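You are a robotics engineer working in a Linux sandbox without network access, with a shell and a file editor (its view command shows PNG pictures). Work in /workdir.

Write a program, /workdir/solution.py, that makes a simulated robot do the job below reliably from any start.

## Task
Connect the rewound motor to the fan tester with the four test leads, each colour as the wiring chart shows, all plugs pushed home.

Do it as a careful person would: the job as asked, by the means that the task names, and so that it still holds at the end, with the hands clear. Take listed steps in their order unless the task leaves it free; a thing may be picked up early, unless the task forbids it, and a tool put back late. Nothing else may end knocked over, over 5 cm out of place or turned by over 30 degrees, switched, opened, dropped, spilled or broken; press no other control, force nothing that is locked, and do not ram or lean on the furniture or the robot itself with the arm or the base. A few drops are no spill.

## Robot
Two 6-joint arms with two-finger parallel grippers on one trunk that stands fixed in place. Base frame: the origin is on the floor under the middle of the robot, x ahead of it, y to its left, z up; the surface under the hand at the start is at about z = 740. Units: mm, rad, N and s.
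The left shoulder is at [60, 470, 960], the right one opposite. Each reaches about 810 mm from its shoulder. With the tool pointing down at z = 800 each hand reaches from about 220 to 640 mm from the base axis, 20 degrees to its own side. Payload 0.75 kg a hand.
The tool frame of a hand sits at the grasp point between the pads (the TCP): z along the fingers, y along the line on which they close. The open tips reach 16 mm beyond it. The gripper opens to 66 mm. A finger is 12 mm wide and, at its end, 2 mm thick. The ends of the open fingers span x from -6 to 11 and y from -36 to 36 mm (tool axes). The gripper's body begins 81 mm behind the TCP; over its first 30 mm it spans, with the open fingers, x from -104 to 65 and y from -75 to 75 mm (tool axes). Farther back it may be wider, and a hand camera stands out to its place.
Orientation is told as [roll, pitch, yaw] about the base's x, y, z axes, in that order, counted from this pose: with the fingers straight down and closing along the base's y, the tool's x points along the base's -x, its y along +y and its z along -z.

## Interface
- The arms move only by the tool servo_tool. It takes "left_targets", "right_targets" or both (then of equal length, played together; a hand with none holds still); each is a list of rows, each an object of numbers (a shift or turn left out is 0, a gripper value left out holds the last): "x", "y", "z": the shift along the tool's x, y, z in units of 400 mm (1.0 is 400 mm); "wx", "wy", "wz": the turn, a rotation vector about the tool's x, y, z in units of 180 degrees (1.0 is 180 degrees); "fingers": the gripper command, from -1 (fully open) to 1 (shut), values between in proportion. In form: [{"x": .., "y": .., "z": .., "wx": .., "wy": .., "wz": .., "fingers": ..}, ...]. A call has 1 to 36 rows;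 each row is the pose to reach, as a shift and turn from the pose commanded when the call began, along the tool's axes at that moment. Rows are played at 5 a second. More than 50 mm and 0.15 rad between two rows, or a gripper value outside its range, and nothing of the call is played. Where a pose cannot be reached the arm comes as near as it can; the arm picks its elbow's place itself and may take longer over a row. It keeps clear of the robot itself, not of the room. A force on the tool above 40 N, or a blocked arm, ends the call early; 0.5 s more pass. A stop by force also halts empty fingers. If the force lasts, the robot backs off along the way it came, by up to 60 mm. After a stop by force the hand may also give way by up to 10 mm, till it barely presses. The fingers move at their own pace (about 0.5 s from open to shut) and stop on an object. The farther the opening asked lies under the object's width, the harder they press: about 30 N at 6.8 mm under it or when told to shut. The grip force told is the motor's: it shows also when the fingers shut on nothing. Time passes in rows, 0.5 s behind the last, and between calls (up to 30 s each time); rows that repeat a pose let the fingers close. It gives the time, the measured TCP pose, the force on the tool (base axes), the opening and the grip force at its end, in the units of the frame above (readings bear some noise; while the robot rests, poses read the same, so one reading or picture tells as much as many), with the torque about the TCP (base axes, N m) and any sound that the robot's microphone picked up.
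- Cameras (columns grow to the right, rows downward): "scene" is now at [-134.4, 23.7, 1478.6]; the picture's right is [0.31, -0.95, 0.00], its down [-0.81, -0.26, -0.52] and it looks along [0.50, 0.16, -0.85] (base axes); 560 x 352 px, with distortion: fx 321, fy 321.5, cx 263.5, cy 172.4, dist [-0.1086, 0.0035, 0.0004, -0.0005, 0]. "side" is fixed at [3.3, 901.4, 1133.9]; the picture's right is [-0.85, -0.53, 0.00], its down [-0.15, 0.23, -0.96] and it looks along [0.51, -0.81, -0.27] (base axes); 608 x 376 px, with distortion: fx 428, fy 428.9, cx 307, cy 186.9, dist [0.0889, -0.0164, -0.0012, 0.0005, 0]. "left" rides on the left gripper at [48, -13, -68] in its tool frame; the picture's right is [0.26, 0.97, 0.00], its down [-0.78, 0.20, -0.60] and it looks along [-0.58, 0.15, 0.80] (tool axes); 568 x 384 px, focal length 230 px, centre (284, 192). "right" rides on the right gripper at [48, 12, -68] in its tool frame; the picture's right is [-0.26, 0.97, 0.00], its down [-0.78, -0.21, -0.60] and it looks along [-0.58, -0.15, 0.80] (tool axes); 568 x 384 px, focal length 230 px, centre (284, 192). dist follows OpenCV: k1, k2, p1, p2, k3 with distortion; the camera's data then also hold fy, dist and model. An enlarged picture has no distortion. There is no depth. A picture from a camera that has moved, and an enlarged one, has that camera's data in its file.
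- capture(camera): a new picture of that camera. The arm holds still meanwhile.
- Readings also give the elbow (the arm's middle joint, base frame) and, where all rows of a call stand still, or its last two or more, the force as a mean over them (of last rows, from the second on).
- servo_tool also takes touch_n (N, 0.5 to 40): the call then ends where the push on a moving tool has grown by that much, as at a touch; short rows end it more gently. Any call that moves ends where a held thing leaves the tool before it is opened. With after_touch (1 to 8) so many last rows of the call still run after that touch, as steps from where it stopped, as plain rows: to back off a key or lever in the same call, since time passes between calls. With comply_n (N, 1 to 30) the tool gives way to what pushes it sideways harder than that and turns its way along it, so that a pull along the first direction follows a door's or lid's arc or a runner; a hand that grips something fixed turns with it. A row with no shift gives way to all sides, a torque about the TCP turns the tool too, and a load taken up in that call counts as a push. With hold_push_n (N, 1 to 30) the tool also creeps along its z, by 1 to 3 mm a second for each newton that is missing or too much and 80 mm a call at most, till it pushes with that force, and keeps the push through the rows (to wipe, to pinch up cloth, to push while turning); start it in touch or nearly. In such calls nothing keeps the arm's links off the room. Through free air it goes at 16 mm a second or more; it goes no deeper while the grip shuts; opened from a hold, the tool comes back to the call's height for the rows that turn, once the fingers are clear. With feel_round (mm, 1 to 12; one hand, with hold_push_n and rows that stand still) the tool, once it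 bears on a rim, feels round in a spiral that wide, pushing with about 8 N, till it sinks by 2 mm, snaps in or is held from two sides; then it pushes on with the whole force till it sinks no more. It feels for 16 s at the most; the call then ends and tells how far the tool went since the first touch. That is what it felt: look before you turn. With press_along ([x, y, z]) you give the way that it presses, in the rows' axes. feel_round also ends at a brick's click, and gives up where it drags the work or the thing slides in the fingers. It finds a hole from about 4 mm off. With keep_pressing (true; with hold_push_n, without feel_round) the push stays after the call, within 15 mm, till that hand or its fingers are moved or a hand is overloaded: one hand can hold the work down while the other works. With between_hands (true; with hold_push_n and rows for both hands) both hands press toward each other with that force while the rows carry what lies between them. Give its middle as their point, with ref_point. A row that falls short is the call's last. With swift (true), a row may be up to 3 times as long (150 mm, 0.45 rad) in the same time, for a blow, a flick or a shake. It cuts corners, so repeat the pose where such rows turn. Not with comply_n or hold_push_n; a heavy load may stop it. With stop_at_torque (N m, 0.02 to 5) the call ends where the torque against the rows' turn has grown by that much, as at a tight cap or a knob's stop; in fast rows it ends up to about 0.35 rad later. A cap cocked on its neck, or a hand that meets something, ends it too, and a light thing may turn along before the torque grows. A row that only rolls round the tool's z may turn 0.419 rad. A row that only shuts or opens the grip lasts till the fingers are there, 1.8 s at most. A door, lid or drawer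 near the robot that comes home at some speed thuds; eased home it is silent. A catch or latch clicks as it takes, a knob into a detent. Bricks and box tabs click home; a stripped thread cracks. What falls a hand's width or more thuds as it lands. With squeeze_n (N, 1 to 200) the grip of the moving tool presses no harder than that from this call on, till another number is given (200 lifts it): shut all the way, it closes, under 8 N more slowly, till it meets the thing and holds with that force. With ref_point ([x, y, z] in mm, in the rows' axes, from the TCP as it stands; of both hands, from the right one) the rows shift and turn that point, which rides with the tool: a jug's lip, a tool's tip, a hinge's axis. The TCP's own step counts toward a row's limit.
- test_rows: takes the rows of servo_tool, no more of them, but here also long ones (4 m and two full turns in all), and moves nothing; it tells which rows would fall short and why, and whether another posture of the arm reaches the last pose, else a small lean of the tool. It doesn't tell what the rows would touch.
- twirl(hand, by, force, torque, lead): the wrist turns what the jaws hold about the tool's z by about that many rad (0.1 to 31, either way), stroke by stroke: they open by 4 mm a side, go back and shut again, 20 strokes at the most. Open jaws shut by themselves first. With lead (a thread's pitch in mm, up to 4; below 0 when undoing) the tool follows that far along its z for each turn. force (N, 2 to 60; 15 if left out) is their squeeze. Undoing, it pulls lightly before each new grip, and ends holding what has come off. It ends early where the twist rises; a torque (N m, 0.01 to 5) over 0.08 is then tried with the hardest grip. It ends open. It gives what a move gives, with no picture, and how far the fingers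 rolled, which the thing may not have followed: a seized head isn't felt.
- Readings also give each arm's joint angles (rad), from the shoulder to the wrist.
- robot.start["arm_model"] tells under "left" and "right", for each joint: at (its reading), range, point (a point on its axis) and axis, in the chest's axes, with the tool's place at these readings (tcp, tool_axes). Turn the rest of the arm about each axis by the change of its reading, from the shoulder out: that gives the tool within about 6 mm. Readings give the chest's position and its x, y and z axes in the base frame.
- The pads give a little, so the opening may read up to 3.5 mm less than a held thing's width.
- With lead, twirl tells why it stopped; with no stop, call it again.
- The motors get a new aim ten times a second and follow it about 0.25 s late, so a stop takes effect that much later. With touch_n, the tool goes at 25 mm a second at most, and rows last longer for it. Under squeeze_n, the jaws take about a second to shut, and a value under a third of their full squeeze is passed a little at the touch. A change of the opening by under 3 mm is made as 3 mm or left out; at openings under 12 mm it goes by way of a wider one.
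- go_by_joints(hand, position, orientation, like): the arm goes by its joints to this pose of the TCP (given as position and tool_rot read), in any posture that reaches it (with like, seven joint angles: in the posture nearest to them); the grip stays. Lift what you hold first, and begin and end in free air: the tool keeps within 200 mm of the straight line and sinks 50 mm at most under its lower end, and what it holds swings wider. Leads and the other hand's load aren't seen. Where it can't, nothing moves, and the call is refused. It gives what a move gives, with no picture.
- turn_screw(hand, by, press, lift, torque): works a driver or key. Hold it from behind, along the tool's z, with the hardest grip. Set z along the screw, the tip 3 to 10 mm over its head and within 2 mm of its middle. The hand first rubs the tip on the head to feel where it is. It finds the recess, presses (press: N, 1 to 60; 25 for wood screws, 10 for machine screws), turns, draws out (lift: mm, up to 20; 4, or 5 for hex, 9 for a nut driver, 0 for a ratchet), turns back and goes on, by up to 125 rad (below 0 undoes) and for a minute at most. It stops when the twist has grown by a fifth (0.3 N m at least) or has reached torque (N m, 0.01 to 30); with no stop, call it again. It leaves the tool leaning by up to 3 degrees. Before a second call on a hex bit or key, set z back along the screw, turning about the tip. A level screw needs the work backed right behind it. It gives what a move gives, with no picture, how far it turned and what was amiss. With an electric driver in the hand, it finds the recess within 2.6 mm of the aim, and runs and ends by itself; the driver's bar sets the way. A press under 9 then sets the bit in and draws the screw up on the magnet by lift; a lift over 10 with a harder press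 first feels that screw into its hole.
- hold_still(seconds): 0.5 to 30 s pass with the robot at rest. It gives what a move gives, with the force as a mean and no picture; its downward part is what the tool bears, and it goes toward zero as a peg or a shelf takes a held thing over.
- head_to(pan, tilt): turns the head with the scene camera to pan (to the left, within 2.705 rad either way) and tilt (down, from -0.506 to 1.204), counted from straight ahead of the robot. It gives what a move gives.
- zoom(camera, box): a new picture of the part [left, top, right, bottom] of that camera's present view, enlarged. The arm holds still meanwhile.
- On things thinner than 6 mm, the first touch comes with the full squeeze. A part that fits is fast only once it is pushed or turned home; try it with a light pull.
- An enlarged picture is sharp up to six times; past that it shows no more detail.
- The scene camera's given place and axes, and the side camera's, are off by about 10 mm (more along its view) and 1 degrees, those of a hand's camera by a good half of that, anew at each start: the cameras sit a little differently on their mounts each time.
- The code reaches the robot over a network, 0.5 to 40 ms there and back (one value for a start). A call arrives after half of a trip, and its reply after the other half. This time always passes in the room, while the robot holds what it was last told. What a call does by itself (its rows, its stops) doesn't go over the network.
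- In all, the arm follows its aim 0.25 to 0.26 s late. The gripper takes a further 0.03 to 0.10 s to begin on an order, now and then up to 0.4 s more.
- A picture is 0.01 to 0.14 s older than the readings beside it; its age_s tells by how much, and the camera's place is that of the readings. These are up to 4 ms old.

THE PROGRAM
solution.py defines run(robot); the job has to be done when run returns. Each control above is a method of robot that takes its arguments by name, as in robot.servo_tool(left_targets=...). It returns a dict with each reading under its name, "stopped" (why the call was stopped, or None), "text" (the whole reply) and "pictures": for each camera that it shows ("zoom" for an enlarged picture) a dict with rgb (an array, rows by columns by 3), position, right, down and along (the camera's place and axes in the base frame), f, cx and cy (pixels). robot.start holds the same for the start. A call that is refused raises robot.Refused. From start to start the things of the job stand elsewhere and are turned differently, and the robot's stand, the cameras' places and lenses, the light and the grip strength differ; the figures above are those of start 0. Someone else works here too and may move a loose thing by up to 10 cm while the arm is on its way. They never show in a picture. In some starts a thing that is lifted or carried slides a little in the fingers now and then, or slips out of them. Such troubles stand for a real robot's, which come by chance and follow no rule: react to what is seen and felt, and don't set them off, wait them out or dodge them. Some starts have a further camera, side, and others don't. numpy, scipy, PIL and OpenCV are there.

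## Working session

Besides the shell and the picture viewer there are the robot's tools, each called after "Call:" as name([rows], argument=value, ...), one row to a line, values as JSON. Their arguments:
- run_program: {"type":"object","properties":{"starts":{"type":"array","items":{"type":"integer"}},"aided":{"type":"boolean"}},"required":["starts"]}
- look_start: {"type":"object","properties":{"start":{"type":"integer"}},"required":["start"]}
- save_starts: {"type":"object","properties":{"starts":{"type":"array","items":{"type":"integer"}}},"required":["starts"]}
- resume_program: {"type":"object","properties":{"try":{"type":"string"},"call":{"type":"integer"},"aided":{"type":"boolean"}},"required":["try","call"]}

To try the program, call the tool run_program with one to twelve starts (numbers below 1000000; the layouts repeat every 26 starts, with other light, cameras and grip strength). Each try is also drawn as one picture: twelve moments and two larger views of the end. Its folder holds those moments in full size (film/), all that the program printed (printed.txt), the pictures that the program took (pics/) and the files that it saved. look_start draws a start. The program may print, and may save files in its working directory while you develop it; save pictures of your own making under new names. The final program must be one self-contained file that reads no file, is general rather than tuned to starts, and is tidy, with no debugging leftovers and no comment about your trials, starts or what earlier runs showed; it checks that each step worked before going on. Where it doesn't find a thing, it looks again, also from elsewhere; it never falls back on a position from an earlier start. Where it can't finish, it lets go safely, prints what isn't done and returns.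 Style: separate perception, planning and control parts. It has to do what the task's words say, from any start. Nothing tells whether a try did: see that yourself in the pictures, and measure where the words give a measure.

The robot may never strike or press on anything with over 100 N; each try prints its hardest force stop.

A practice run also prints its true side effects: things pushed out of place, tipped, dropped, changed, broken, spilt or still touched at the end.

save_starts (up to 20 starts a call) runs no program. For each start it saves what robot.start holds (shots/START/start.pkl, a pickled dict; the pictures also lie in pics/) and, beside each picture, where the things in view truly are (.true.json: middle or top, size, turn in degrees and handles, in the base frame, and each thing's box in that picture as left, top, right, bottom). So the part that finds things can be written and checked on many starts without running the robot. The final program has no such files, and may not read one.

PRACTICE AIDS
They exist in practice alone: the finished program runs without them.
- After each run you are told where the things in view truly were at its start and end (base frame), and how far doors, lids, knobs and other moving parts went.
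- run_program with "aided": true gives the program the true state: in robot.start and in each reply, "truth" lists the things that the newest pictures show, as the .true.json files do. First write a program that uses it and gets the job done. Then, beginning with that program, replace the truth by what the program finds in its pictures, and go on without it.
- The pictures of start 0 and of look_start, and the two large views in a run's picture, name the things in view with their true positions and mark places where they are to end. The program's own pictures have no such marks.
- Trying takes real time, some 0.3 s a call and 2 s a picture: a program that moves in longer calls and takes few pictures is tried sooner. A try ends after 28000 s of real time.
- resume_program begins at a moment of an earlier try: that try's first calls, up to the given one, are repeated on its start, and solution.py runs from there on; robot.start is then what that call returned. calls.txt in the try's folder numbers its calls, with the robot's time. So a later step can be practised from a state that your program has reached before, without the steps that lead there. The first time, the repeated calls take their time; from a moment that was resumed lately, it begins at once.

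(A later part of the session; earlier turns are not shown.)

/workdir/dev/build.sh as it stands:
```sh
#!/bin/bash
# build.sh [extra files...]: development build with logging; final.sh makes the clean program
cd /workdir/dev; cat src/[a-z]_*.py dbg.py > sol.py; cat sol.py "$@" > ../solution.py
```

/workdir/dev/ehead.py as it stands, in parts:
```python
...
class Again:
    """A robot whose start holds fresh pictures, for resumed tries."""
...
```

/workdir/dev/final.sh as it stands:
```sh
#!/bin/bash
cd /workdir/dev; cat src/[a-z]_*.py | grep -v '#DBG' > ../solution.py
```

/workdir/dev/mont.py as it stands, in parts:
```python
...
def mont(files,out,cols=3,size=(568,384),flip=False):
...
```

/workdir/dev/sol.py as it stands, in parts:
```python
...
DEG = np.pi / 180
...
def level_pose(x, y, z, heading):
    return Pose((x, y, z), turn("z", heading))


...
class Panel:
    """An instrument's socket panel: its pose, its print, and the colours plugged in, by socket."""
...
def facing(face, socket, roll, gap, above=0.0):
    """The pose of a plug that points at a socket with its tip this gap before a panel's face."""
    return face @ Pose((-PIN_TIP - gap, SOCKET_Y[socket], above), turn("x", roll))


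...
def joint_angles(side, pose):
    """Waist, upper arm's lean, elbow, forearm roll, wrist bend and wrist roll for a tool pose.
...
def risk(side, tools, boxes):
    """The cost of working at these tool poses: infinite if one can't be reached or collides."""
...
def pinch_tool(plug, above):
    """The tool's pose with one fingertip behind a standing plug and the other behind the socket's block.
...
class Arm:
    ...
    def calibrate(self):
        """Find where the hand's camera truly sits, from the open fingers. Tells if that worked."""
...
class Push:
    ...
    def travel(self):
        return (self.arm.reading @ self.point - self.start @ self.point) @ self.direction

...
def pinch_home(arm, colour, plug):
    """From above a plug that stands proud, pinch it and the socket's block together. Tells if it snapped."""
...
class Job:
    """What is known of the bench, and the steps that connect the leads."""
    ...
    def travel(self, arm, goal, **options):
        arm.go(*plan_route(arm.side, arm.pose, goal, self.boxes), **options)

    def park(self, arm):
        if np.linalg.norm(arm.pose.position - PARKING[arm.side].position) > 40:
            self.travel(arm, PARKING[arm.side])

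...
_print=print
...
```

```bash
cd /workdir; cat dev/src/i_plan.py dev/src/h_kin.py
```

```text
# =================================================================================================
# Planning: grasps, approaches and routes
# =================================================================================================

TILTS = np.array([20, 25, 30, 15, 35]) * DEG
ROLLS = np.arange(-40, 41, 5) * DEG
SKEWS = np.array([0, -15, 15, -30, 30]) * DEG
SOCKET_OPENING = 24.0
LAYOVER_COST = 25.0


@dataclass
class Box:
    """An obstacle, by its lowest and highest corner in a pose's frame."""
    pose: Pose
    low: tuple
    high: tuple

    @property
    def corners(self):
        return self.pose @ grid(*zip(self.low, self.high))

    def distance(self, points):
        """How near the points come; below 0 if one is inside."""
        local = self.pose.inverse @ points
        beyond = np.maximum(self.low - local, local - self.high)
        return (np.linalg.norm(np.maximum(beyond, 0), axis=-1) + np.minimum(beyond.max(-1), 0)).min()


ROBOT_DECK = Box(Pose(), (-400, -700, 0), (172, 700, 833))


def obstacles(panels):
    """The robot's deck, the instruments and the plugs that stand in them."""
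    boxes, foot = [ROBOT_DECK], BENCH_Z - SOCKET_Z
    for panel in panels:
        boxes += [Box(panel.pose, (near, -half, foot), (far, half, foot + top))
                  for near, far, half, top in INSTRUMENT_BLOCKS[panel.name]]
        boxes += [Box(panel.pose, (-42, SOCKET_Y[k] - 7, -7), (0, SOCKET_Y[k] + 7, 7)) for k in panel.plugs]
    return boxes


def block(low, high):
    """Points that fill a box, about 14 mm apart."""
    return grid(*[np.linspace(a, b, int((b - a) / 14) + 2) for a, b in zip(low, high)])


def hand_points(side):
    """Points that fill the fingers, and the rest of a hand with its cameras, in the tool frame."""
    fingers = [finger_corners(sign, SOCKET_OPENING, back) for sign in (1, -1) for back in range(15, 100, 14)]
    camera = Pose((48, -13 if side == "left" else 13, -68), turn("y", -37 * DEG))
    body = [block((-36, -76, -112), (36, 76, -81)), block((-104, -24, -140), (65, 24, -94)),
            block((-32, -32, -225), (32, 32, -112)), camera @ block((-22, -26, -28), (22, 26, 2))]
    return np.concatenate(fingers), np.concatenate(body)


HAND_POINTS = {side: hand_points(side) for side in SIDES}


def clearance(side, tool, boxes):
    """How far the hand and forearm keep from the boxes and from what lies on the bench.

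    The fingers, which the camera guides, count as farther off than they are.
    """
    elbow, wrist, _ = arm_frames(side, joint_angles(side, tool))
    forearm = np.linspace(wrist.position, elbow.position, 12)
    fingers, body = (tool @ points for points in HAND_POINTS[side])
    return min(body[:, 2].min() - BENCH_Z - 6,
               *(min(box.distance(fingers) + 6, box.distance(body), box.distance(forearm) - 35) for box in boxes))


def strain(side, tool):
    """0 for a pose well within the arm's joint ranges, rising to infinity at their ends."""
    waist, lean, elbow, forearm_roll, bend, wrist_roll = joint_angles(side, tool)
    room = np.array([elbow - 0.33, 1.39 - lean, 2.8 - elbow, bend - 0.15, 2.15 - bend,
                     2.4 - abs(forearm_roll), 2.98 - abs(wrist_roll), 1.9 - abs(waist)])
    return np.inf if room.min() < 0 else (ramp(room, 0.3, 0) ** 2).sum() * 3


def risk(side, tools, boxes):
    """The cost of working at these tool poses: infinite if one can't be reached or collides."""
    cost = max(strain(side, tool) for tool in tools)
    if cost == np.inf:
        return cost
    gap = min(clearance(side, tool, boxes) for tool in tools)
    return np.inf if gap < 5 else cost + 8 * ramp(gap, 26, 5) ** 2


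def cheapest(options):
    """Of the (cost, choice) pairs the one with the least cost; (infinity, None) if there is none."""
    return min(options, key=lambda option: option[0], default=(np.inf, None))


@dataclass
class Grasp:
    """How a hand takes a lying plug: leaning back over the cable (tilt), aside (roll), and askew."""
    side: str
    tilt: float
    roll: float = 0.0
    skew: float = 0.0

    @property
    def opening(self):
        return 23.0 + 16 * abs(np.sin(self.skew)) + 10 * abs(np.sin(self.roll))

    def tool(self, plug, above=0.0):
        """The tool's pose with the open fingers astride the plug, or this far above that."""
        tips = (-1.0, 0, above - 3.0 + self.opening / 2 * abs(np.sin(self.roll)))
        lean = turn("zxy", self.skew, self.roll, -self.tilt) @ TOOL_DOWN
        return plug @ Pose(tips, lean) @ Pose((0, 0, -FINGER_END))

    def standoff(self, plug):
        """The tool's pose for a first look at the plug."""
        return self.tool(plug, 15.0) @ Pose((0, 0, -110))

    @property
    def held(self):
        """The plug's pose in the tool frame once the fingers have closed and squared it up."""
        return Grasp(self.side, self.tilt).tool(Pose()).inverse


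def lookout(face, socket, roll):
    """The pose of a held plug from which the hand's camera sees the whole row of sockets."""
    return facing(face, socket, roll, 40.0, 95.0)


def pinch_tool(plug, above):
    """The tool's pose with one fingertip behind a standing plug and the other behind the socket's block.

    The hand comes from the upper left, where a corner of the plug's body stands out beside its sleeve.
    """
    return plug @ Pose(((BLOCK_THICKNESS + 4) / 2, 0, 0), turn("xz", -45 * DEG, -90 * DEG) @ TOOL_DOWN) @ Pose(
        (0, 0, -FINGER_END - 4.5 - above))


def plan_insertion(side, held, face, socket, boxes):
    """The best roll about the pin for bringing a plug so held into a socket: (cost, roll)."""
    options = []
    for roll in sorted(ROLLS, key=abs):
        cost = (roll / (30 * DEG)) ** 2
        if cost < cheapest(options)[0]:
            plugs = [facing(face, socket, roll, gap) for gap in (-PIN_LENGTH - 2, 15)] + [lookout(face, socket, roll)]
            options.append((cost + risk(side, [plug @ held.inverse for plug in plugs], boxes), roll))
    return cheapest(options)


def plan_grasp(side, tilt, plug, boxes):
    """The best way for a hand to take a lying plug at this tilt: (cost, grasp)."""
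    options = []
    for cost, roll, skew in sorted(((roll / (20 * DEG)) ** 2 + (skew / (14 * DEG)) ** 2, roll, skew)
                                   for roll, skew in grid(ROLLS, SKEWS)):
        if cost < cheapest(options)[0]:
            grasp = Grasp(side, tilt, roll, skew)
            tools = [grasp.tool(plug), grasp.tool(plug, 30), grasp.tool(plug, 60), grasp.standoff(plug)]
            options.append((cost + risk(side, tools, boxes), grasp))
    return cheapest(options)


def plan_connection(plug, face, socket, boxes, failed=()):
    """The best grasp with which a lying plug can be brought into a socket: (cost, grasp).

    A grasp from which the plug has to be laid down again on its way costs LAYOVER_COST more.
    """
    options = []
    for tilt, side in itertools.product(TILTS, SIDES):
        cost = ((tilt - TILTS[0]) / (8 * DEG)) ** 2 + 4 * sum((g.side, g.tilt) == (side, tilt) for g in failed)
        cost += min(plan_insertion(side, Grasp(side, tilt).held, face, socket, boxes)[0], LAYOVER_COST)
        if cost < cheapest(options)[0]:
            grasp_cost, grasp = plan_grasp(side, tilt, plug, boxes)
            options.append((cost + grasp_cost, grasp))
    return cheapest(options)


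def plan_layover(side, held, face, socket, boxes, clutter):
    """A place to lay a held plug, from where it can go to its socket; None if there is none.

    clutter(plug) tells from 0 to 1 how much already lies about a place.
    """
    near = facing(face, socket, 0.0, 110.0).position
    places = [level_pose(x, y, PLUG_Z, heading * DEG)
              for x, y, heading in grid(np.arange(270, 460, 25), np.arange(-250, 451, 25), (0, -45, 45, -90, 90))]
    places.sort(key=lambda plug: np.linalg.norm(plug.position - near) + 40 * abs(plug.heading) + 900 * clutter(plug))
    for plug in places:
        tools = [plug.shifted((0, 0, above)) @ held.inverse for above in (0, 50)]
        if risk(side, tools, boxes) < 2 and plan_connection(plug, face, socket, boxes)[0] < 10:
            return plug
    return None


def joint_path(side, poses):
    """Tool poses at short steps while the joints go evenly from each of these poses to the next."""
    path = []
    for first, second in itertools.pairwise(joint_angles(side, pose) for pose in poses):
        count = int(np.abs(second - first) @ (16, 14, 10, 7, 8, 6)) + 1
        path += [arm_frames(side, joints)[2] for joints in np.linspace(first, second, count + 1)[1:]]
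    return path


def plan_route(side, start, goal, boxes):
    """Tool poses that lead to a goal round the boxes, by the least detour up and toward the robot."""
    wanted = min(45.0, *(clearance(side, pose, boxes) - 2 for pose in (start, goal)))
    floor = min(start.position[2], goal.position[2], BENCH_Z + 100) - 5
    detours = grid((0, 60, 130), (0, 60, 130), (0, 60, 120))
    routes = []
    for rise, descent, back in sorted(detours, key=lambda detour: detour @ (1, 1, 1.2)):
        vias = [start.shifted((0, 0, rise)), goal.shifted((0, 0, descent))]
        if back:
            middle = joint_path(side, vias)
            vias.insert(1, middle[len(middle) // 2].shifted((-back, 0, 0)))
        if all(strain(side, via) < np.inf or via.position.tolist() == end.position.tolist()
               for via, end in zip(vias, (start, start, goal) if back else (start, goal))):
            path = joint_path(side, [start, *vias, goal])
            lack = max(max(wanted - clearance(side, pose, boxes), floor - pose.position[2]) for pose in path)
            routes.append((lack, path))
            if lack <= 0:
                break
    return cheapest(routes)[1]

# =================================================================================================
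# Planning: the arms' kinematics
# =================================================================================================

SHOULDERS = {"left": np.array([60.0, 470.0, 960.0]), "right": np.array([60.0, -470.0, 960.0])}
UPPER_ARM, FOREARM, HAND_LENGTH = 305.8, 300.0, 200.0
JOINT_SLACK = np.array([0.008, 0.028, 0.02, 0.022, 0.012, 0.03])
JOINT_STIFFNESS = np.array([60e3, 250e3, 270e3, 25e3, 70e3, 10e3])


def joint_angles(side, pose):
    """Waist, upper arm's lean, elbow, forearm roll, wrist bend and wrist roll for a tool pose.

    Where the wrist lies out of reach, the arm is told as stretched toward it.
    """
    x, y, z = pose.position - HAND_LENGTH * pose.axes[:, 2] - SHOULDERS[side]
    span, waist, slope = np.linalg.norm((x, y, z)), np.arctan2(y, x), np.arctan2(np.hypot(x, y), z)
    raised, dropped = (np.arccos(np.clip((a * a + span * span - b * b) / (2 * a * span), -1, 1))
                       for a, b in ((UPPER_ARM, FOREARM), (FOREARM, UPPER_ARM)))
    hand = turn("zy", waist, slope + dropped).T @ pose.axes
    return np.array([waist, slope - raised, raised + dropped, np.arctan2(hand[1, 2], hand[0, 2]),
                     np.arccos(np.clip(hand[2, 2], -1, 1)), np.arctan2(hand[2, 1], -hand[2, 0])])


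def arm_frames(side, joints):
    """The poses of elbow, wrist and tool at these joint angles."""
    waist, lean, elbow, *hand = joints
    upper = Pose(SHOULDERS[side], turn("zy", waist, lean)) @ Pose((0, 0, UPPER_ARM), turn("y", elbow))
    wrist = upper @ Pose((0, 0, FOREARM), turn("zyz", *hand))
    return upper, wrist, wrist @ Pose((0, 0, HAND_LENGTH))


def jacobian(side, pose):
    """How the tool's position and its turn about the base's axes change with each joint."""
    joints = joint_angles(side, pose)
    here = arm_frames(side, joints)[2]
    steps = np.array([here.step_to(arm_frames(side, joints + nudge)[2]) for nudge in np.eye(6) * 1e-5]) / 1e-5
    return np.r_[here.axes @ steps.T[:3], here.axes @ steps.T[3:]]
```

```bash
cd /workdir; cat dev/src/b_view.py dev/src/c_plug.py
```

```text
# =================================================================================================
# Perception: pictures and outline fitting
# =================================================================================================

class View:
    """A picture with its camera's pose (x right, y down, z along the view)."""

    def __init__(self, picture, camera=None, tool=None, opening=None):
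        self.rgb = np.asarray(picture["rgb"], np.float32)
        axes = np.stack([picture["right"], picture["down"], picture["along"]], 1)
        self.camera = camera or Pose(picture["position"], Rotation.from_matrix(axes).as_matrix())
        self.focal = np.array([picture["f"], picture.get("fy") or picture["f"]])
        self.centre = np.array([picture["cx"], picture["cy"]]) - 0.5
        self.bulge = 0.0 if picture.get("dist") is None else picture["dist"][0]
        self.size = np.array(self.rgb.shape[1::-1])
        self.tool = tool
        self.clear = np.ones(self.rgb.shape[:2], np.float32)
        if opening is not None:
            for sign in (1, -1):
                self.hide(tool @ finger_corners(sign, opening, 72.0), 0.3)

    def project(self, points):
        local = self.camera.inverse @ points
        flat = local[..., :2] / np.maximum(local[..., 2:], 1.0)
        if self.bulge:
            flat = flat * (1 + self.bulge * np.minimum((flat ** 2).sum(-1, keepdims=True), 2.0))
        return flat * self.focal + self.centre

    def rays(self, pixels):
        flat = (np.asarray(pixels, float) - self.centre) / self.focal
        return np.concatenate([flat, np.ones_like(flat[..., :1])], -1) @ self.camera.axes.T

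    def on_plane(self, pixels, plane, axis):
        """Where the pixels' rays meet the plane across this axis of a pose, in that pose's frame."""
        origin, rays = plane.inverse @ self.camera.position, self.rays(pixels) @ plane.axes
        return origin - rays * (origin[axis] / rays[..., axis:axis + 1])

    def scale_at(self, point):
        """Pixels to a millimetre at this point."""
        return self.focal[0] / max((self.camera.inverse @ point)[2], 1.0)

    def silhouette(self, points, margin=0.0):
        """Mask of the convex shape spanned by the points, grown by a margin in mm."""
        mask = np.zeros(self.clear.shape, np.uint8)
        hull = np.round(cv2.convexHull(self.project(points).astype(np.float32)) * 8).astype(np.int32)
        cv2.fillConvexPoly(mask, hull, 1, shift=3)
        if margin:
            width = 2 * round(margin * self.scale_at(points.mean(0))) + 1
            cv2.polylines(mask, [hull], True, 1, min(width, 99), shift=3)
        return mask.astype(np.float32)

    def hide(self, points, margin):
        """Mark what the convex shape covers as not to be relied on."""
        self.clear *= 1 - self.silhouette(points, margin)

    def warp(self, image, points):
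        """The image at a two-dimensional array of points; 0 outside the picture."""
        return sample(image, self.project(points))


def sample(image, pixels):
    """The image between its pixels, at an array of places of any shape; 0 outside."""
    places = np.asarray(pixels, np.float32).reshape(-1, 2)
    count = len(places)
    places = np.pad(places, ((0, -count % 512), (0, 0))).reshape(-1, 512, 2)
    if not count:
        return np.zeros(np.shape(pixels)[:-1] + image.shape[2:], np.float32)
    values = cv2.remap(image, np.clip(places, -1e4, 1e4), None, cv2.INTER_LINEAR)
    return values.reshape((-1,) + image.shape[2:])[:count].reshape(np.shape(pixels)[:-1] + image.shape[2:])


def blurred(image, sigma):
    return cv2.GaussianBlur(image, (0, 0), sigma)


@dataclass
class Edges:
    """Points of a model's outline in one view; the image falls off along their normals."""
    view: View
    image: np.ndarray
    points: np.ndarray
    normals: np.ndarray
    least_step: float


def outline_normals(view, pose, points, tangents, outward):
    """Unit normals, in the picture, of an outline with these tangents and outward directions."""
    here = view.project(pose @ points)
    along = unit(view.project(pose @ (points + 0.01 * tangents)) - here)
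    normals = along[:, ::-1] * (1, -1)
    side = ((view.project(pose @ (points + 0.01 * outward)) - here) * normals).sum(1)
    return normals * np.sign(side)[:, None]


def convex_outline(view, pose, cloud, spacing):
    """Evenly spread points of a convex shape's outline, with their normals in the picture."""
    pixels = view.project(pose @ cloud)
    order = cv2.convexHull(pixels.astype(np.float32), returnPoints=False)[:, 0]
    order = np.r_[order, order[0]]
    sides = np.diff(pixels[order], axis=0)
    run = np.r_[0, np.cumsum(np.linalg.norm(sides, axis=1))]
    at = np.arange(0, run[-1], max(spacing * view.scale_at(pose.position), 1.5))
    points = np.stack([np.interp(at, run, cloud[order, axis]) for axis in range(3)], 1)
    normals = unit(sides[np.searchsorted(run, at, "right") - 1])[:, ::-1] * (1, -1)
    side = ((view.project(pose @ points) - pixels.mean(0)) * normals).sum(1)
    return points, normals * np.sign(side)[:, None]


def search_edges(edges, pose, reach):
    """For each outline point the sharpest fall of the image within reach (mm) along its normal.

    Returns the pixels found, whether each point can be seen, and whether it showed an edge.
    """
    view = edges.view
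    half = max(2.5, reach * view.scale_at(pose @ edges.points.mean(0)))
    offsets = np.arange(-np.ceil(half) - 2, np.ceil(half) + 2.1, 0.5)
    start = view.project(pose @ edges.points)
    lines = start[:, None] + offsets[:, None] * edges.normals[:, None]
    across = edges.normals[:, None, ::-1] * (1, -1)
    profile = sum(sample(edges.image, lines + k * across) for k in (-1, 0, 1)) / 3
    usable = ndimage.minimum_filter1d(sample(view.clear, lines), 7, axis=1) > 0.9
    fall = -ndimage.gaussian_filter1d(profile, 1.8, axis=1, order=1, mode="nearest") * 6
    fall = np.where(usable, fall, 0.0)
    best = (fall * (1 - 0.3 * (offsets / half) ** 2))[:, 3:-3].argmax(1) + 3
    rows = np.arange(len(best))
    before, peak, after = (fall[rows, best + k] for k in (-1, 0, 1))
    between = np.clip((before - after) / np.minimum(2 * (before - 2 * peak + after), -1e-9), -1, 1)
    found = start + (offsets[best] + 0.5 * between)[:, None] * edges.normals
    good = (peak > edges.least_step) & usable[rows, best - 1] & usable[rows, best + 1]
    return found, usable[:, len(offsets) // 2], good


@dataclass
class Fit:
    """A fitted pose, the share of the visible outline that agrees with it, and how much did."""
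    pose: Pose
    share: float
    count: int


def fit_outline(outline, guess, spread, reaches, prior=None, tolerance=0.35):
    """Move a model till its outline lies on the pictures' edges.

    outline(pose) gives a list of Edges. spread is the doubt (mm, rad) in the prior pose along its
    own axes. The search narrows through the reaches (mm); tolerance (mm) is what counts as agreeing.
    """
    pose, prior, stiffness = guess, prior or guess, 1 / np.asarray(spread, float)
    visible, agreeing = 0, 0
    for reach in reaches:
        matches, visible = [], 0
        for edges in outline(pose):
            if len(edges.points):
                found, seen, good = search_edges(edges, pose, reach)
                visible += (seen | good).sum()
                scale = edges.view.scale_at(pose @ edges.points.mean(0))
                matches.append((edges.view, edges.points[good], found[good], edges.normals[good] / scale))
        if sum(len(match[1]) for match in matches) < 6:
            return Fit(pose, 0.0, 0)

        def misses(trial):
            return np.concatenate([((view.project(trial @ points) - found) * normals).sum(1)
                                   for view, points, found, normals in matches])

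        for narrowing in (1.0, 0.5, 0.25, 0.15):
            miss = misses(pose)
            slopes = np.stack([misses(pose.stepped(s)) - miss for s in np.eye(6) * 1e-4], 1) / 1e-4
            width = max(reach * narrowing, 0.4 * tolerance)
            weight = 1 / (1 + (miss / width) ** 2) / (width + tolerance)
            step = np.linalg.lstsq(np.r_[slopes * weight[:, None], np.diag(stiffness)],
                                   np.r_[-miss * weight, pose.step_to(prior) * stiffness], rcond=None)[0]
            pose = pose.stepped(step)
        agreeing = int((np.abs(misses(pose)) < tolerance).sum())
    return Fit(pose, agreeing / max(visible, 1), agreeing)


def calibrate_hand_camera(picture, tool, opening):
    """The hand camera's true pose in the tool frame, from the outline of the open fingers."""
    view = View(picture)
    stated = tool.inverse @ view.camera
    darkness = -blurred(view.rgb.max(2), 0.7)
    points, tangents, outward = [], [], []
    for sign in (1, -1):
        corners = finger_corners(sign, opening, 1.0)
        for first, second, length, count, out in ((3, 7, 32, 14, (1, sign, 0)), (1, 5, 50, 14, (-1, 0, 0)),
                                                  (0, 1, 1, 6, (0, 0, 1))):
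            run = (corners[second] - corners[first]) * length
            points += [corners[first] + run * part for part in np.linspace(0.12, 0.9, count)]
            tangents += [unit(run)] * count
            outward += [out] * count
    points, tangents, outward = np.array(points), np.array(tangents), np.array(outward, float)

    def outline(pose):
        return [Edges(view, darkness, points, outline_normals(view, pose, points, tangents, outward), 10.0)]

    fit = fit_outline(outline, tool, (6, 6, 6, 0.012, 0.012, 0.012), (12, 8, 4, 2, 1, 1), tolerance=0.2)
    return fit.pose.inverse @ tool @ stated, fit.share


# =================================================================================================
# Perception: plugs
# =================================================================================================

# Weights of red, green and blue that make each plug stand out from wood, shadow and panels.
CONTRAST = {"black": (-2, 0, 1), "red": (1, -2, 0), "yellow": (0, 1, -2), "blue": (-1.3, 0, 1)}


def wood_colour(view):
    """The bench top's colour in this view, by which all other colours are judged."""
    rgb = view.rgb[::3, ::3][view.clear[::3, ::3] > 0] + 4
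    warm, cool = np.log(rgb[:, 0] / rgb[:, 1]), np.log(rgb[:, 2] / rgb[:, 1])
    woody = (warm > 0.08) & (warm < 0.55) & (cool < -0.08) & (cool > -0.6) & (rgb[:, 1] > 45)
    return np.median(rgb[woody], 0) if woody.sum() > 200 else np.array([140.0, 108.0, 82.0])


def colour_mask(view, colour):
    """From 0 to 1: how surely each pixel shows a plug of this colour, or "wood"."""
    logs = np.log(blurred(view.rgb, 0.8) + 4) - np.log(wood_colour(view))
    red, blue, light = logs[..., 0] - logs[..., 1], logs[..., 2] - logs[..., 1], logs[..., 1]
    factors = {
        "red": [(red, 0.3, 0.6), (logs[..., 0], -0.9, -0.6)],
        "yellow": [(blue, -0.3, -0.6), (red, 0.45, 0.25), (light, -0.9, -0.6)],
        "blue": [(blue, 0.4, 0.65), (red, -0.25, -0.45)],
        "black": [(blue - red, 0.05, 0.2), (light, -0.2, -0.55), (blue - red, 1.1, 0.8)],
        "wood": [(np.hypot(red, blue), 0.3, 0.2), (light, -1.1, -0.8)],
    }[colour]
    return (np.prod([ramp(*factor) for factor in factors], 0) * view.clear).astype(np.float32)


def plug_match(view, mask, places, headings):
    """How well a plug lying at each of the places with each of the headings explains the mask."""
    sight = places.mean(0) - view.camera.position
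    smear = sight[:2] / abs(sight[2]) * BODY_WIDTH / 2
    body = grid(np.linspace(-13, 13, 7), (-5, 0, 5))
    sleeve, pin = grid((-19, -22, -25), (0,)), grid((22, 26), (0,))
    cord = grid((-34, -42), np.arange(-9, 10, 3))
    scores = np.empty((len(places), len(headings)))
    for index, heading in enumerate(headings):
        axes = turn("z", heading)[:, :2]
        ahead, aside = np.abs(smear @ axes[:2]) + (BODY_LENGTH / 2 + 2.5, BODY_WIDTH / 2 + 2.5)
        border = np.r_[grid(np.linspace(-12, 12, 5), (-aside, aside)), grid((ahead,), (-5, 5))]

        def seen(pattern):
            return view.warp(mask, places[:, None] + pattern @ axes.T)

        tail = seen(cord).reshape(len(places), 2, -1).max(2).mean(1)
        scores[:, index] = (seen(body).mean(1) - seen(border).mean(1)
                            + 0.15 * (seen(sleeve).mean(1) + tail) - 0.1 * seen(pin).mean(1))
    return scores


def align_plug(view, mask, guess, reach, swing):
    """The level pose within a reach and a swing of a guess that best explains the mask: (score, pose)."""
    place, heading = guess.position, guess.heading
    for shifts, turns in ((np.arange(-reach, reach + 1, 3.0), np.arange(-swing, swing + 1, 12.0)),
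                          (np.arange(-3, 3.1, 1.0), np.arange(-10, 11, 2.5))):
        near, headings = place + grid(shifts, shifts, (0,)), heading + turns * DEG
        scores = ndimage.uniform_filter1d(plug_match(view, mask, near, headings), 3, axis=1, mode="nearest")
        at, angle = np.unravel_index(scores.argmax(), scores.shape)
        place, heading = near[at], headings[angle]
    return scores.max(), level_pose(*place, wrapped(heading))


def find_plugs(view, colour, centre, extent):
    """Plugs of this colour on the bench within the extent about a centre, as (score, pose)."""
    mask, wood = colour_mask(view, colour), colour_mask(view, "wood")
    xs, ys = (np.arange(c - e, c + e, 1.5) for c, e in zip(centre, extent))
    places = grid(xs, ys, (PLUG_Z,)).reshape(len(xs), len(ys), 3)
    top = view.warp(mask, places)
    blobs = (blurred(top, 3.0) - blurred(top, 10.0)) * (blurred(view.warp(wood, places), 12.0) > 0.2)
    peaks = np.argwhere((blobs == ndimage.maximum_filter(blobs, 17)) & (blobs > 0.3))
    plugs = []
    for peak in sorted(map(tuple, peaks), key=lambda at: -blobs[at])[:14]:
        score, pose = align_plug(view, mask, Pose(places[peak]), 9, 180)
        whole = view.warp(view.clear, pose @ grid((-22, 0, 18), (-7, 7), (0,))).min() > 0.9
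        flanks = view.warp(wood, pose @ grid(np.arange(-15, 16, 5), (-22, -17, 17, 22), (0,)))
        if whole and flanks.mean() > 0.3:
            plugs.append((score, pose))
    return best_apart(plugs)


def best_apart(plugs, least_score=0.7):
    """The scored plugs that are good enough, best first, without repeats."""
    kept = []
    for score, pose in sorted(plugs, key=lambda plug: -plug[0]):
        if score > least_score and all(np.linalg.norm(pose.position - p.position) > 40 for _, p in kept):
            kept.append((score, pose))
    return kept


def fit_plug(view, colour, guess, spread, reaches):
    """Fit a plug's body and cable sleeve to a close view."""
    image = blurred(view.rgb @ np.float32(CONTRAST[colour]), 0.8)

    def outline(pose):
        edges = []
        for part, others in ((PLUG_BODY, (PLUG_PIN, PLUG_SLEEVE, PLUG_CORD)), (PLUG_SLEEVE, (PLUG_BODY, PLUG_CORD))):
            points, normals = convex_outline(view, pose, part, 0.5)
            covered = sum(view.silhouette(pose @ other, 0.5) for other in others)
            free = sample(covered, view.project(pose @ points)) < 0.1
            edges.append(Edges(view, image, points[free], normals[free], 12.0))
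        return edges

    return fit_outline(outline, guess, spread, reaches)


def best_fit(fits):
    """The best of the fits; those after a very good one are not worked out."""
    tried = []
    for fit in fits:
        tried.append(fit)
        if fit.share > 0.85 and fit.count > 45:
            break
    return max(tried, key=lambda fit: fit.count * fit.share)


def fit_lying_plug(view, colour, guess, spread):
    """Fit a plug that lies within about 15 mm of a guess."""
    _, aligned = align_plug(view, colour_mask(view, colour), guess, 15, 12)
    starts = [aligned, guess] + [aligned @ Pose(shift) for shift in grid((0, -5, 5), (0, -4, 4), (0,))[1:]]
    return best_fit(fit_plug(view, colour, start, spread, (4, 2, 1, 1)) for start in starts)


def fit_held_plug(view, colour, held):
    """Fit the plug between the fingers, allowing for a slide. Poses are in the tool frame."""
    slides = [(0, 0, 0), (-5, 0, 0), (5, 0, 0), (0, -3, 0), (0, 3, 0), (0, 0, -0.2), (0, 0, 0.2), (10, 0, 0), (-10, 0, 0)]
    best = best_fit(fit_plug(view, colour, view.tool @ held.stepped((ahead, 0, up, 0, pitch, 0)),
                             (3, 0.3, 3, 0.005, 0.04, 0.005), (2.5, 1.5, 1, 1)) for ahead, up, pitch in slides)
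    return Fit(view.tool.inverse @ best.pose, best.share, best.count)


def hide_plug(view, pose):
    for part in (PLUG_BODY, PLUG_PIN, PLUG_SLEEVE):
        view.hide(pose @ part, 0.5)
```

```bash
cd /workdir; cat dev/src/d_panel.py; cat dev/pushes.py dev/ed.py dev/mont.py dev/io_.py; ls runs | tail -20
```

```text
# =================================================================================================
# Perception: socket panels
# =================================================================================================

@dataclass
class Panel:
    """An instrument's socket panel: its pose, its print, and the colours plugged in, by socket."""
    name: str
    pose: Pose
    pattern: np.ndarray
    words: np.ndarray
    plugs: dict = field(default_factory=dict)


def facing(face, socket, roll, gap, above=0.0):
    """The pose of a plug that points at a socket with its tip this gap before a panel's face."""
    return face @ Pose((-PIN_TIP - gap, SOCKET_Y[socket], above), turn("x", roll))


def hide_standing_plugs(view, face, sockets):
    for socket in sockets:
        view.hide(face @ grid((-44, 0), SOCKET_Y[socket] + np.array((-8, 8)), (-8, 8)), 0.5)


def shows_plug(view, face, socket, colour):
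    """Whether a plug of this colour stands in the socket."""
    top = facing(face, socket, 0.0, -PIN_LENGTH) @ grid(np.arange(-12, 13, 3), (-3, 0, 3), (BODY_WIDTH / 2,))
    log("inspect", colour, view.warp(colour_mask(view, colour), top).mean())  #DBG
    return view.warp(colour_mask(view, colour), top).mean() > 0.3


def circle(radius, count):
    """Points of a circle on a panel's face, about its origin."""
    angle = np.linspace(0, 2 * np.pi, count, endpoint=False)
    return radius * np.stack([0 * angle, np.cos(angle), np.sin(angle)], 1)


def find_socket_rows(view, centre, extent):
    """Rows of four sockets (dark holes amid even, light rings) near a place, as (score, pose)."""
    light = np.log(blurred(view.rgb[..., 0], 0.7) + 4)
    xs, ys = (np.arange(c - e, c + e, 1.0) for c, e in zip(centre, extent))
    places = grid(xs, ys, (SOCKET_Z,)).reshape(len(xs), len(ys), 3)
    ring = np.stack([view.warp(light, places + point) for point in circle(6.5, 10)])
    holes = np.clip(2 * ring.min(0) - ring.max(0) - view.warp(light, places), 0, 0.5)
    holes = ndimage.maximum_filter(holes * (view.warp(view.clear, places) > 0.9), 3)
    headings = np.arange(-50, 50.1, 1.0) * DEG
    scores = np.zeros((len(headings),) + holes.shape, np.float32)
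    for score, heading in zip(scores, headings):
        for y in SOCKET_Y:
            shift = np.array([[1, 0, -y * np.cos(heading)], [0, 1, y * np.sin(heading)]])
            score += cv2.warpAffine(holes, shift, holes.shape[::-1]) / 2
    scores, rows = ndimage.uniform_filter(scores, 3), []
    for _ in range(2):
        angle, i, j = np.unravel_index(scores.argmax(), scores.shape)
        rows.append((scores[angle, i, j], level_pose(*places[i, j], headings[angle])))
        scores[:, np.linalg.norm(places - places[i, j], axis=2) < 170] = 0
    return best_apart(rows, 0.8)


def face_points(ys, zs):
    """Points of a panel's face as the rows and columns of a picture taken from the front."""
    return np.stack(np.broadcast_arrays(0.0, ys[None, ::-1], zs[::-1, None]), -1)


def face_pattern(view, pose, margin=(0, 0)):
    """The print about the sockets, 1 mm a pixel and freed of shading, and where it can be seen."""
    aside, up = margin
    pixels = view.project(pose @ face_points(np.arange(-95.0 - aside, 96 + aside), np.arange(-15.0 - up, 33 + up)))
    seen = (sample(view.clear, pixels) > 0.9).astype(np.float32)
    light = np.sqrt(sample(view.rgb[..., 0], pixels)) * seen
    fine, coarse = (blurred(light, sigma) / (blurred(seen, sigma) + 1e-3) for sigma in (1.2, 5.0))
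    return (fine - coarse) * seen, seen


def match_face(view, panel, guess, reach):
    """Where a panel's print shows within reach (aside, up) of a guess: (correlation, pose)."""
    pattern, weight = panel.pattern.copy(), np.ones_like(panel.pattern)
    for socket in panel.plugs:
        column = int(95 - SOCKET_Y[socket])
        pattern[22:, column - 16:column + 17] = weight[22:, column - 16:column + 17] = 0

    def best_at(depth, roll):
        pose = guess.shifted(depth * (guess.position - view.camera.position)) @ Pose(axes=turn("x", roll * DEG))
        image, seen = face_pattern(view, pose, reach)
        product, shown, power = (cv2.matchTemplate(first, second, cv2.TM_CCORR) for first, second in (
            (image, pattern), (seen, pattern ** 2), (image ** 2, weight)))
        scores = product / np.sqrt(np.maximum(shown, 0.5 * (pattern ** 2).sum()) * np.maximum(power, 1.0))
        row, column = np.unravel_index(scores.argmax(), scores.shape)
        return scores.max(), pose @ Pose((0, reach[0] - column, reach[1] - row)), depth, roll

    best = (0.0, guess, 0.0, 0.0)
    for depths, rolls in ((np.arange(-0.15, 0.16, 0.05), np.arange(-12, 13, 4)), ((-0.02, 0, 0.02), (-1.5, 0, 1.5))):
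        best = max((best_at(*trial) for trial in grid(depths, rolls) + best[2:]), key=lambda match: match[0])
    return best[:2]


def fit_sockets(views, guess, spread, reaches, prior=None):
    """Fit a panel's pose to its rings and holes, in views taken from one camera pose."""
    lights = [blurred(view.rgb[..., 0], 0.7) for view in views]

    def outline(pose):
        edges = []
        for radius, count, sign, step in ((RING_RADIUS, 48, 1, 5.0), (HOLE_RADIUS, 20, -1, 20.0)):
            outward = np.tile(circle(1.0, count), (4, 1))
            points = radius * outward + np.repeat(grid((0,), SOCKET_Y, (0,)), count, 0)
            for view, light in zip(views, lights):
                normals = outline_normals(view, pose, points, np.cross((1, 0, 0), outward), outward)
                edges.append(Edges(view, sign * light, points, normals, step))
        return edges

    return fit_outline(outline, guess, spread, reaches, prior)


def stood_on_bench(view, face):
    """The upright pose, at the sockets' known height, that shows them where this pose does."""
    ends = view.on_plane(view.project(face @ grid((0,), SOCKET_Y[::3], (0,))), Pose((0, 0, SOCKET_Z)), 2)
    across = ends[0] - ends[1]
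    return level_pose(*ends.mean(0)[:2], SOCKET_Z, np.arctan2(-across[0], across[1]))


def fit_upright(view, guess):
    """Fit the pose of a panel that stands on the bench to a view from afar."""
    return stood_on_bench(view, fit_sockets([view], guess, (3, 3, 0.3, 0.003, 0.003, 0.05), (2, 1, 1)).pose)


def describe_panel(view, face):
    """The panel at this pose. The motor's is dark and the tester's light."""
    ring, ground = (np.median(view.warp(view.rgb[..., 1], face @ circle(radius, 12) + face.axes[:, 1] * 23))
                    for radius in (6.5, 15.0))
    name = "motor" if ground < 0.5 * ring else "tester"
    return Panel(name, face, face_pattern(view, face)[0], socket_words(view, face))
import sys,re,glob
for d in sorted(sum((glob.glob(f'/workdir/runs/{a}*') for a in sys.argv[1:]),[])):
    print('==',d.split('/')[-1]); row=[]; held=''; 
    for l in open(d+'/log.txt'):
        n=[float(x) for x in re.findall(r'-?\d+\.?\d*',l)]
        if l.startswith('CHOICE'): name=' '.join(l.split()[1:3]+[l.split()[4][1:]])
        if l.startswith('insertion'): name+=' roll%.0f'%n[-1] if n else ''
        if l.startswith('held'): held='pitch%.0f'%n[10]
        if l.startswith('  tip'): last=n
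        if l.startswith('entered'): row=['(%.1f %.1f)->(%.1f %.1f %.1f)'%(last[1],last[2],*n[:3])]
        if l.startswith('  press'): row.append('%.1f'%n[1]); end=n[2:4]
        if l.startswith('PUSH') or ('stopped' in l and 'PRINT' not in l and len(row)>1):
            print(name,held,*row,end,'SNAP' if 'snap 1' in l else l[:45].strip() if 'stopped' in l else 'no'); row=[]
def sub(f,a,b):
    s=open(f).read(); assert s.count(a)==1,(f,a,s.count(a)); open(f,'w').write(s.replace(a,b))
def between(f,a,b,new):
    s=open(f).read(); i=s.index(a); j=s.index(b,i) if b else len(s); open(f,'w').write(s[:i]+new+s[j:])
import sys, cv2, numpy as np, glob, os
def mont(files,out,cols=3,size=(568,384),flip=False):
    ims=[]
    for f in files:
        im=cv2.imread(f) if isinstance(f,str) else f
        if flip: im=im[::-1,::-1].copy()
        s=min(size[0]/im.shape[1],size[1]/im.shape[0])
        if abs(s-1)>0.03 or s<1: im=cv2.resize(im,(int(im.shape[1]*s),int(im.shape[0]*s)),interpolation=cv2.INTER_AREA)
        c=np.zeros((size[1],size[0],3),np.uint8); c[:im.shape[0],:im.shape[1]]=im[:size[1],:size[0]]
        if isinstance(f,str): cv2.putText(c,os.path.basename(f)[:-4],(3,size[1]-6),0,0.5,(0,255,255),1)
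        ims.append(c)
    while len(ims)%cols: ims.append(np.zeros_like(ims[0]))
    cv2.imwrite(out,np.vstack([np.hstack(ims[i:i+cols]) for i in range(0,len(ims),cols)]))
if __name__=='__main__':
    run=sys.argv[1]; nums=sys.argv[2].split(',')
    d=glob.glob(f'/workdir/runs/{run}*')[0]
    files=[]
    for n in nums: files+=sorted(glob.glob(f'{d}/pics/{int(n):03d}_*.png'))
    cols=int(sys.argv[3]) if len(sys.argv)>3 else 3
    sc=float(sys.argv[4]) if len(sys.argv)>4 else 1
    mont(files,'/workdir/dev/v/m.png',cols,(int(568*sc),int(384*sc)))
import json, cv2, glob, numpy as np, pickle
def load(run,n):
    d=run if '/' in str(run) else sorted(glob.glob(f'/workdir/runs/{run}*'))[0]
    f=glob.glob(f'{d}/pics/{int(n):03d}_*.png')[0]
    return loadf(f)
def loadf(f):
    p=json.load(open(f[:-4]+'.json'))
    for k in ['position','right','down','along','dist']:
        if k in p: p[k]=np.array(p[k],float)
    p['rgb']=cv2.imread(f)[:,:,::-1].copy()
    return p
def start(s): return pickle.load(open(f'/workdir/shots/{s}/start.pkl','rb'))
def things(s):
    th={}
    for f in glob.glob(f'/workdir/shots/{s}/pics/*.true.json'):
        for t in json.load(open(f))['things']: th[(t['name'],tuple(t['centre']))]=t
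    return list(th.values())
def save(name,rgb,scale=1):
    if scale!=1: rgb=cv2.resize(rgb,None,fx=scale,fy=scale,interpolation=cv2.INTER_CUBIC)
    cv2.imwrite(f'/workdir/dev/v/{name}.png',rgb[:,:,::-1] if rgb.ndim==3 else rgb)
014_start3
015_start3
016_start3
017_start1
018_start1
019_start1
020_start1
021_start1
022_start1
023_start1
024_start0
024_start1
024_start3
025_start0
026_start0
027_start0
028_start0
029_start1
030_start0
031_start0
```

View /workdir/start0/pics/000_scene.png

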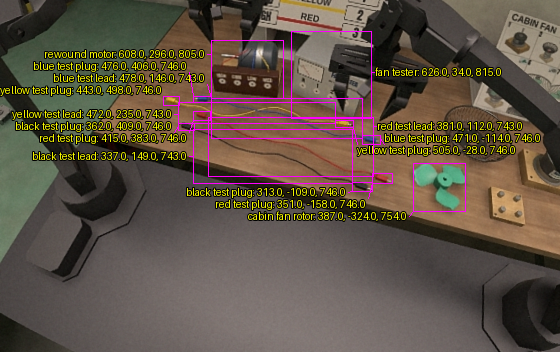

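```bash
cd /workdir/dev; cat > e9.py <<'EOF'
def run(robot):
    job=Job(Again(robot)); a=job.arms['left']; a.calibrate()
    job.panels={'motor':Panel('motor',level_pose(555.1,303.9,788.5,9.87*DEG),None,None,{3:'yellow',0:'red'}),'tester':Panel('tester',level_pose(587.2,63.7,788.5,-12.18*DEG),None,None)}
    p=job.panels['motor']; plug=facing(p.pose,0,0,-10)
    _print(risk('left',[pinch_tool(plug,75)],job.boxes),joint_angles('left',pinch_tool(plug,0)))
    job.travel(a,pinch_tool(plug,95),opening=66)
    try: _print(pinch_home(a,'red',plug))
    except Setback as s: _print(s)
    job.park(a)
EOF
./build.sh ehead.py e9.py
```

```text
(no output)
```

Call:
resume_program(try="030_start0", call=295, aided=true)

```text
start 0: the program ran to its end; ended at 387 s after 28 calls; force stops 0; side effects: none; picture: runs/032_start0/film.png
truly, at the start (base frame, mm): yellow test lead middle [472.0, 235.0, 743.0]; yellow test plug middle [443.0, 498.0, 746.0], turned -48.0 degrees; yellow test plug middle [505.0, -28.0, 746.0], turned -42.0 degrees; black test lead middle [337.0, 149.0, 743.0]; black test plug middle [362.0, 409.0, 746.0], turned -102.0 degrees; black test plug middle [313.0, -109.0, 746.0], turned -33.0 degrees; red test lead middle [381.0, 112.0, 743.0]; red test plug middle [415.0, 383.0, 746.0], turned -129.0 degrees; red test plug middle [351.0, -158.0, 746.0], turned -26.0 degrees; blue test lead middle [478.0, 146.0, 743.0]; blue test plug middle [476.0, 406.0, 746.0], turned 172.0 degrees; blue test plug middle [471.0, -114.0, 746.0], turned 7.0 degrees; rewound motor middle [608.0, 296.0, 805.0], turned -82.0 degrees; cabin fan rotor middle [387.0, -324.0, 754.0], turned -50.0 degrees; fan tester middle [626.0, 34.0, 815.0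], turned -104.0 degrees
truly, at the end (base frame, mm): yellow test lead middle [455.0, 177.0, 763.0]; yellow test plug middle [534.0, 211.0, 788.0], turned 101.0 degrees; yellow test plug middle [548.0, 27.0, 788.0], turned -101.0 degrees; black test lead middle [337.0, 149.0, 743.0]; black test plug middle [362.0, 409.0, 746.0], turned -100.0 degrees; black test plug middle [313.0, -109.0, 746.0], turned -34.0 degrees; red test lead middle [412.0, 163.0, 757.0]; red test plug middle [500.0, 345.0, 788.0], turned 93.0 degrees; red test plug middle [538.0, -18.0, 788.0], turned -103.0 degrees; blue test lead middle [474.0, 146.0, 743.0]; blue test plug middle [475.0, 406.0, 746.0], turned -100.0 degrees; blue test plug middle [471.0, -114.0, 746.0], turned 12.0 degrees; knurled thumb screw middle [342.0, -472.0, 757.0], turned -90.0 degrees; knurled thumb screw middle [388.0, -472.0, 757.0], turned -90.0 degrees; cabin fan rotor middle [387.0, -324.0, 754.0], turned -50.0 degrees; cabin fan rear guard middle [570.0, -410.0, 762.0], turned -78.0 degrees
0.0 [ 0.1  0.9  1.4 -1.   1.   2.1]
True
```

```bash
cd /workdir/runs/032_start0; cat log.txt; ls . pics; cd /workdir/dev; python3 -c "
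from mont import *
import glob
f=sorted(glob.glob('/workdir/runs/032_start0/d*.jpg'))+sorted(glob.glob('/workdir/runs/032_start0/pics/*.png'))[-2:]
mont(f,'v/m.png',3,(480,325))"
```

```text
calibrate left 0.93
pinch fit [503.9 337.7 790.6] [18.4  0.5  5.7] 0.93 133
      d001_plug
  at [-0.3  0.5 -0.2][-0.3  0.  -0. ] [ 7.3  2.1 -4.8]
pinch fit [504.  340.3 789.8] [13.1  2.6  6.2] 1.00 184
      d002_plug
  at [0.6 0.4 1.3][ 0.1  0.  -0.4] [-4.6 -0.6  0.6]
pinch fit [504.2 341.8 790.5] [17.6  0.6  6.5] 0.96 170
      d003_plug
  at [ 9.4  8.3 -6.6][-1.4  0.2 -1.8] [ 1.  13.7  0.7]
pinch fit [506.1 340.1 791. ] [7.9 4.2 3.2] 0.98 165
      d004_plug
  at [-14.1  -4.5   7.5][ 0.8 -0.6  1.8] [ 8.3 -2.9 10.6]
   heard: snap call 20
pinched 60.40 1 [11.9 -3.9 11. ]
.:
calls.txt
d001_plug.jpg
d002_plug.jpg
d003_plug.jpg
d004_plug.jpg
film
film.png
log.txt
pics
printed.txt
solution.py

pics:
331_left.json
331_left.png
333_left.json
333_left.png
334_right.json
334_right.png
335_left.json
335_left.png
338_zoom.json
338_zoom.png
341_zoom.json
341_zoom.png
345_zoom.json
345_zoom.png
349_zoom.json
349_zoom.png
354_zoom.json
354_zoom.png
356_zoom.json
356_zoom.png
```

View /workdir/dev/v/m.png

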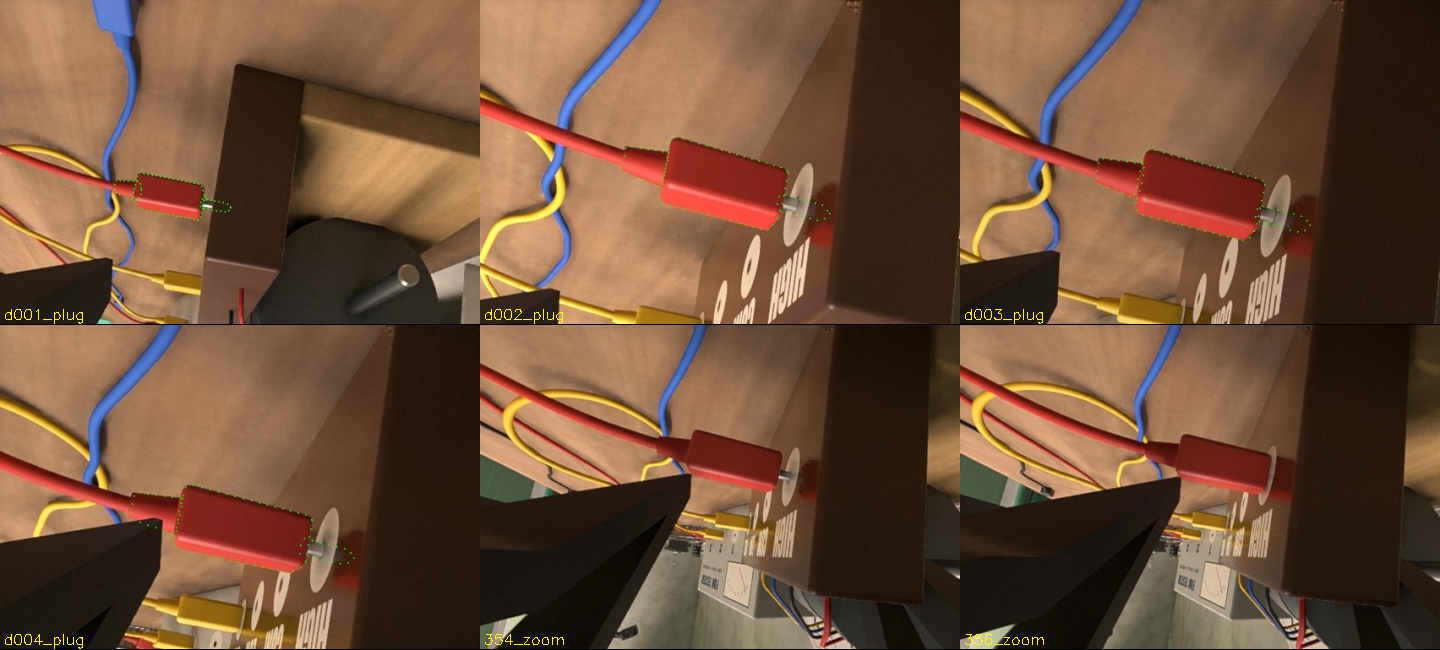

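View /workdir/runs/032_start0/film.png

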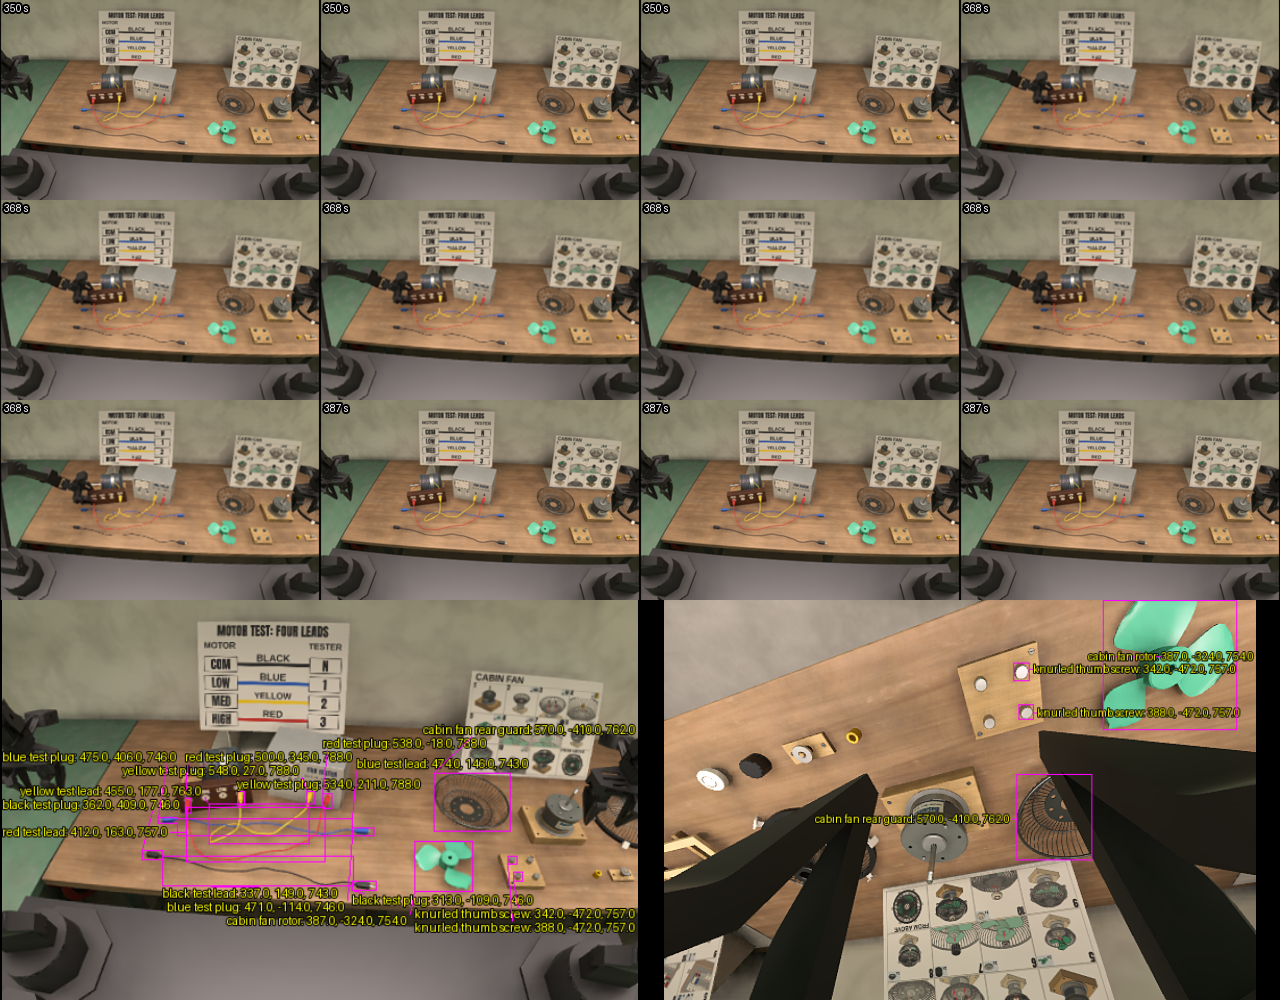

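```bash
cd /workdir/runs/032_start0; cat calls.txt | tail -32 | cut -c1-220; ls film
```

```text
292 345.9 s capture
293 349.9 s servo_tool
294 349.9 s capture
295 349.9 s capture
296 350.9 s hold_still
297 350.9 s capture
298 350.9 s capture
299 350.9 s capture
300 358.8 s servo_tool
301 359.5 s servo_tool
302 359.5 s zoom
303 360.9 s servo_tool
304 361.6 s servo_tool
305 361.6 s zoom
306 362.6 s servo_tool
307 363.3 s servo_tool
308 364.0 s servo_tool
309 364.0 s zoom
310 365.0 s servo_tool
311 365.7 s servo_tool
312 366.4 s servo_tool
313 366.4 s zoom
314 367.6 s servo_tool
315 368.5 s servo_tool
316 369.4 s servo_tool
317 369.4 s zoom
318 375.5 s servo_tool
319 375.5 s zoom
320 377.0 s servo_tool
321 378.7 s servo_tool
322 386.5 s servo_tool
323 387.2 s servo_tool
00_350s.png
01_350s.png
02_350s.png
03_368s.png
04_368s.png
05_368s.png
06_368s.png
07_368s.png
08_368s.png
09_387s.png
10_387s.png
11_387s.png
```

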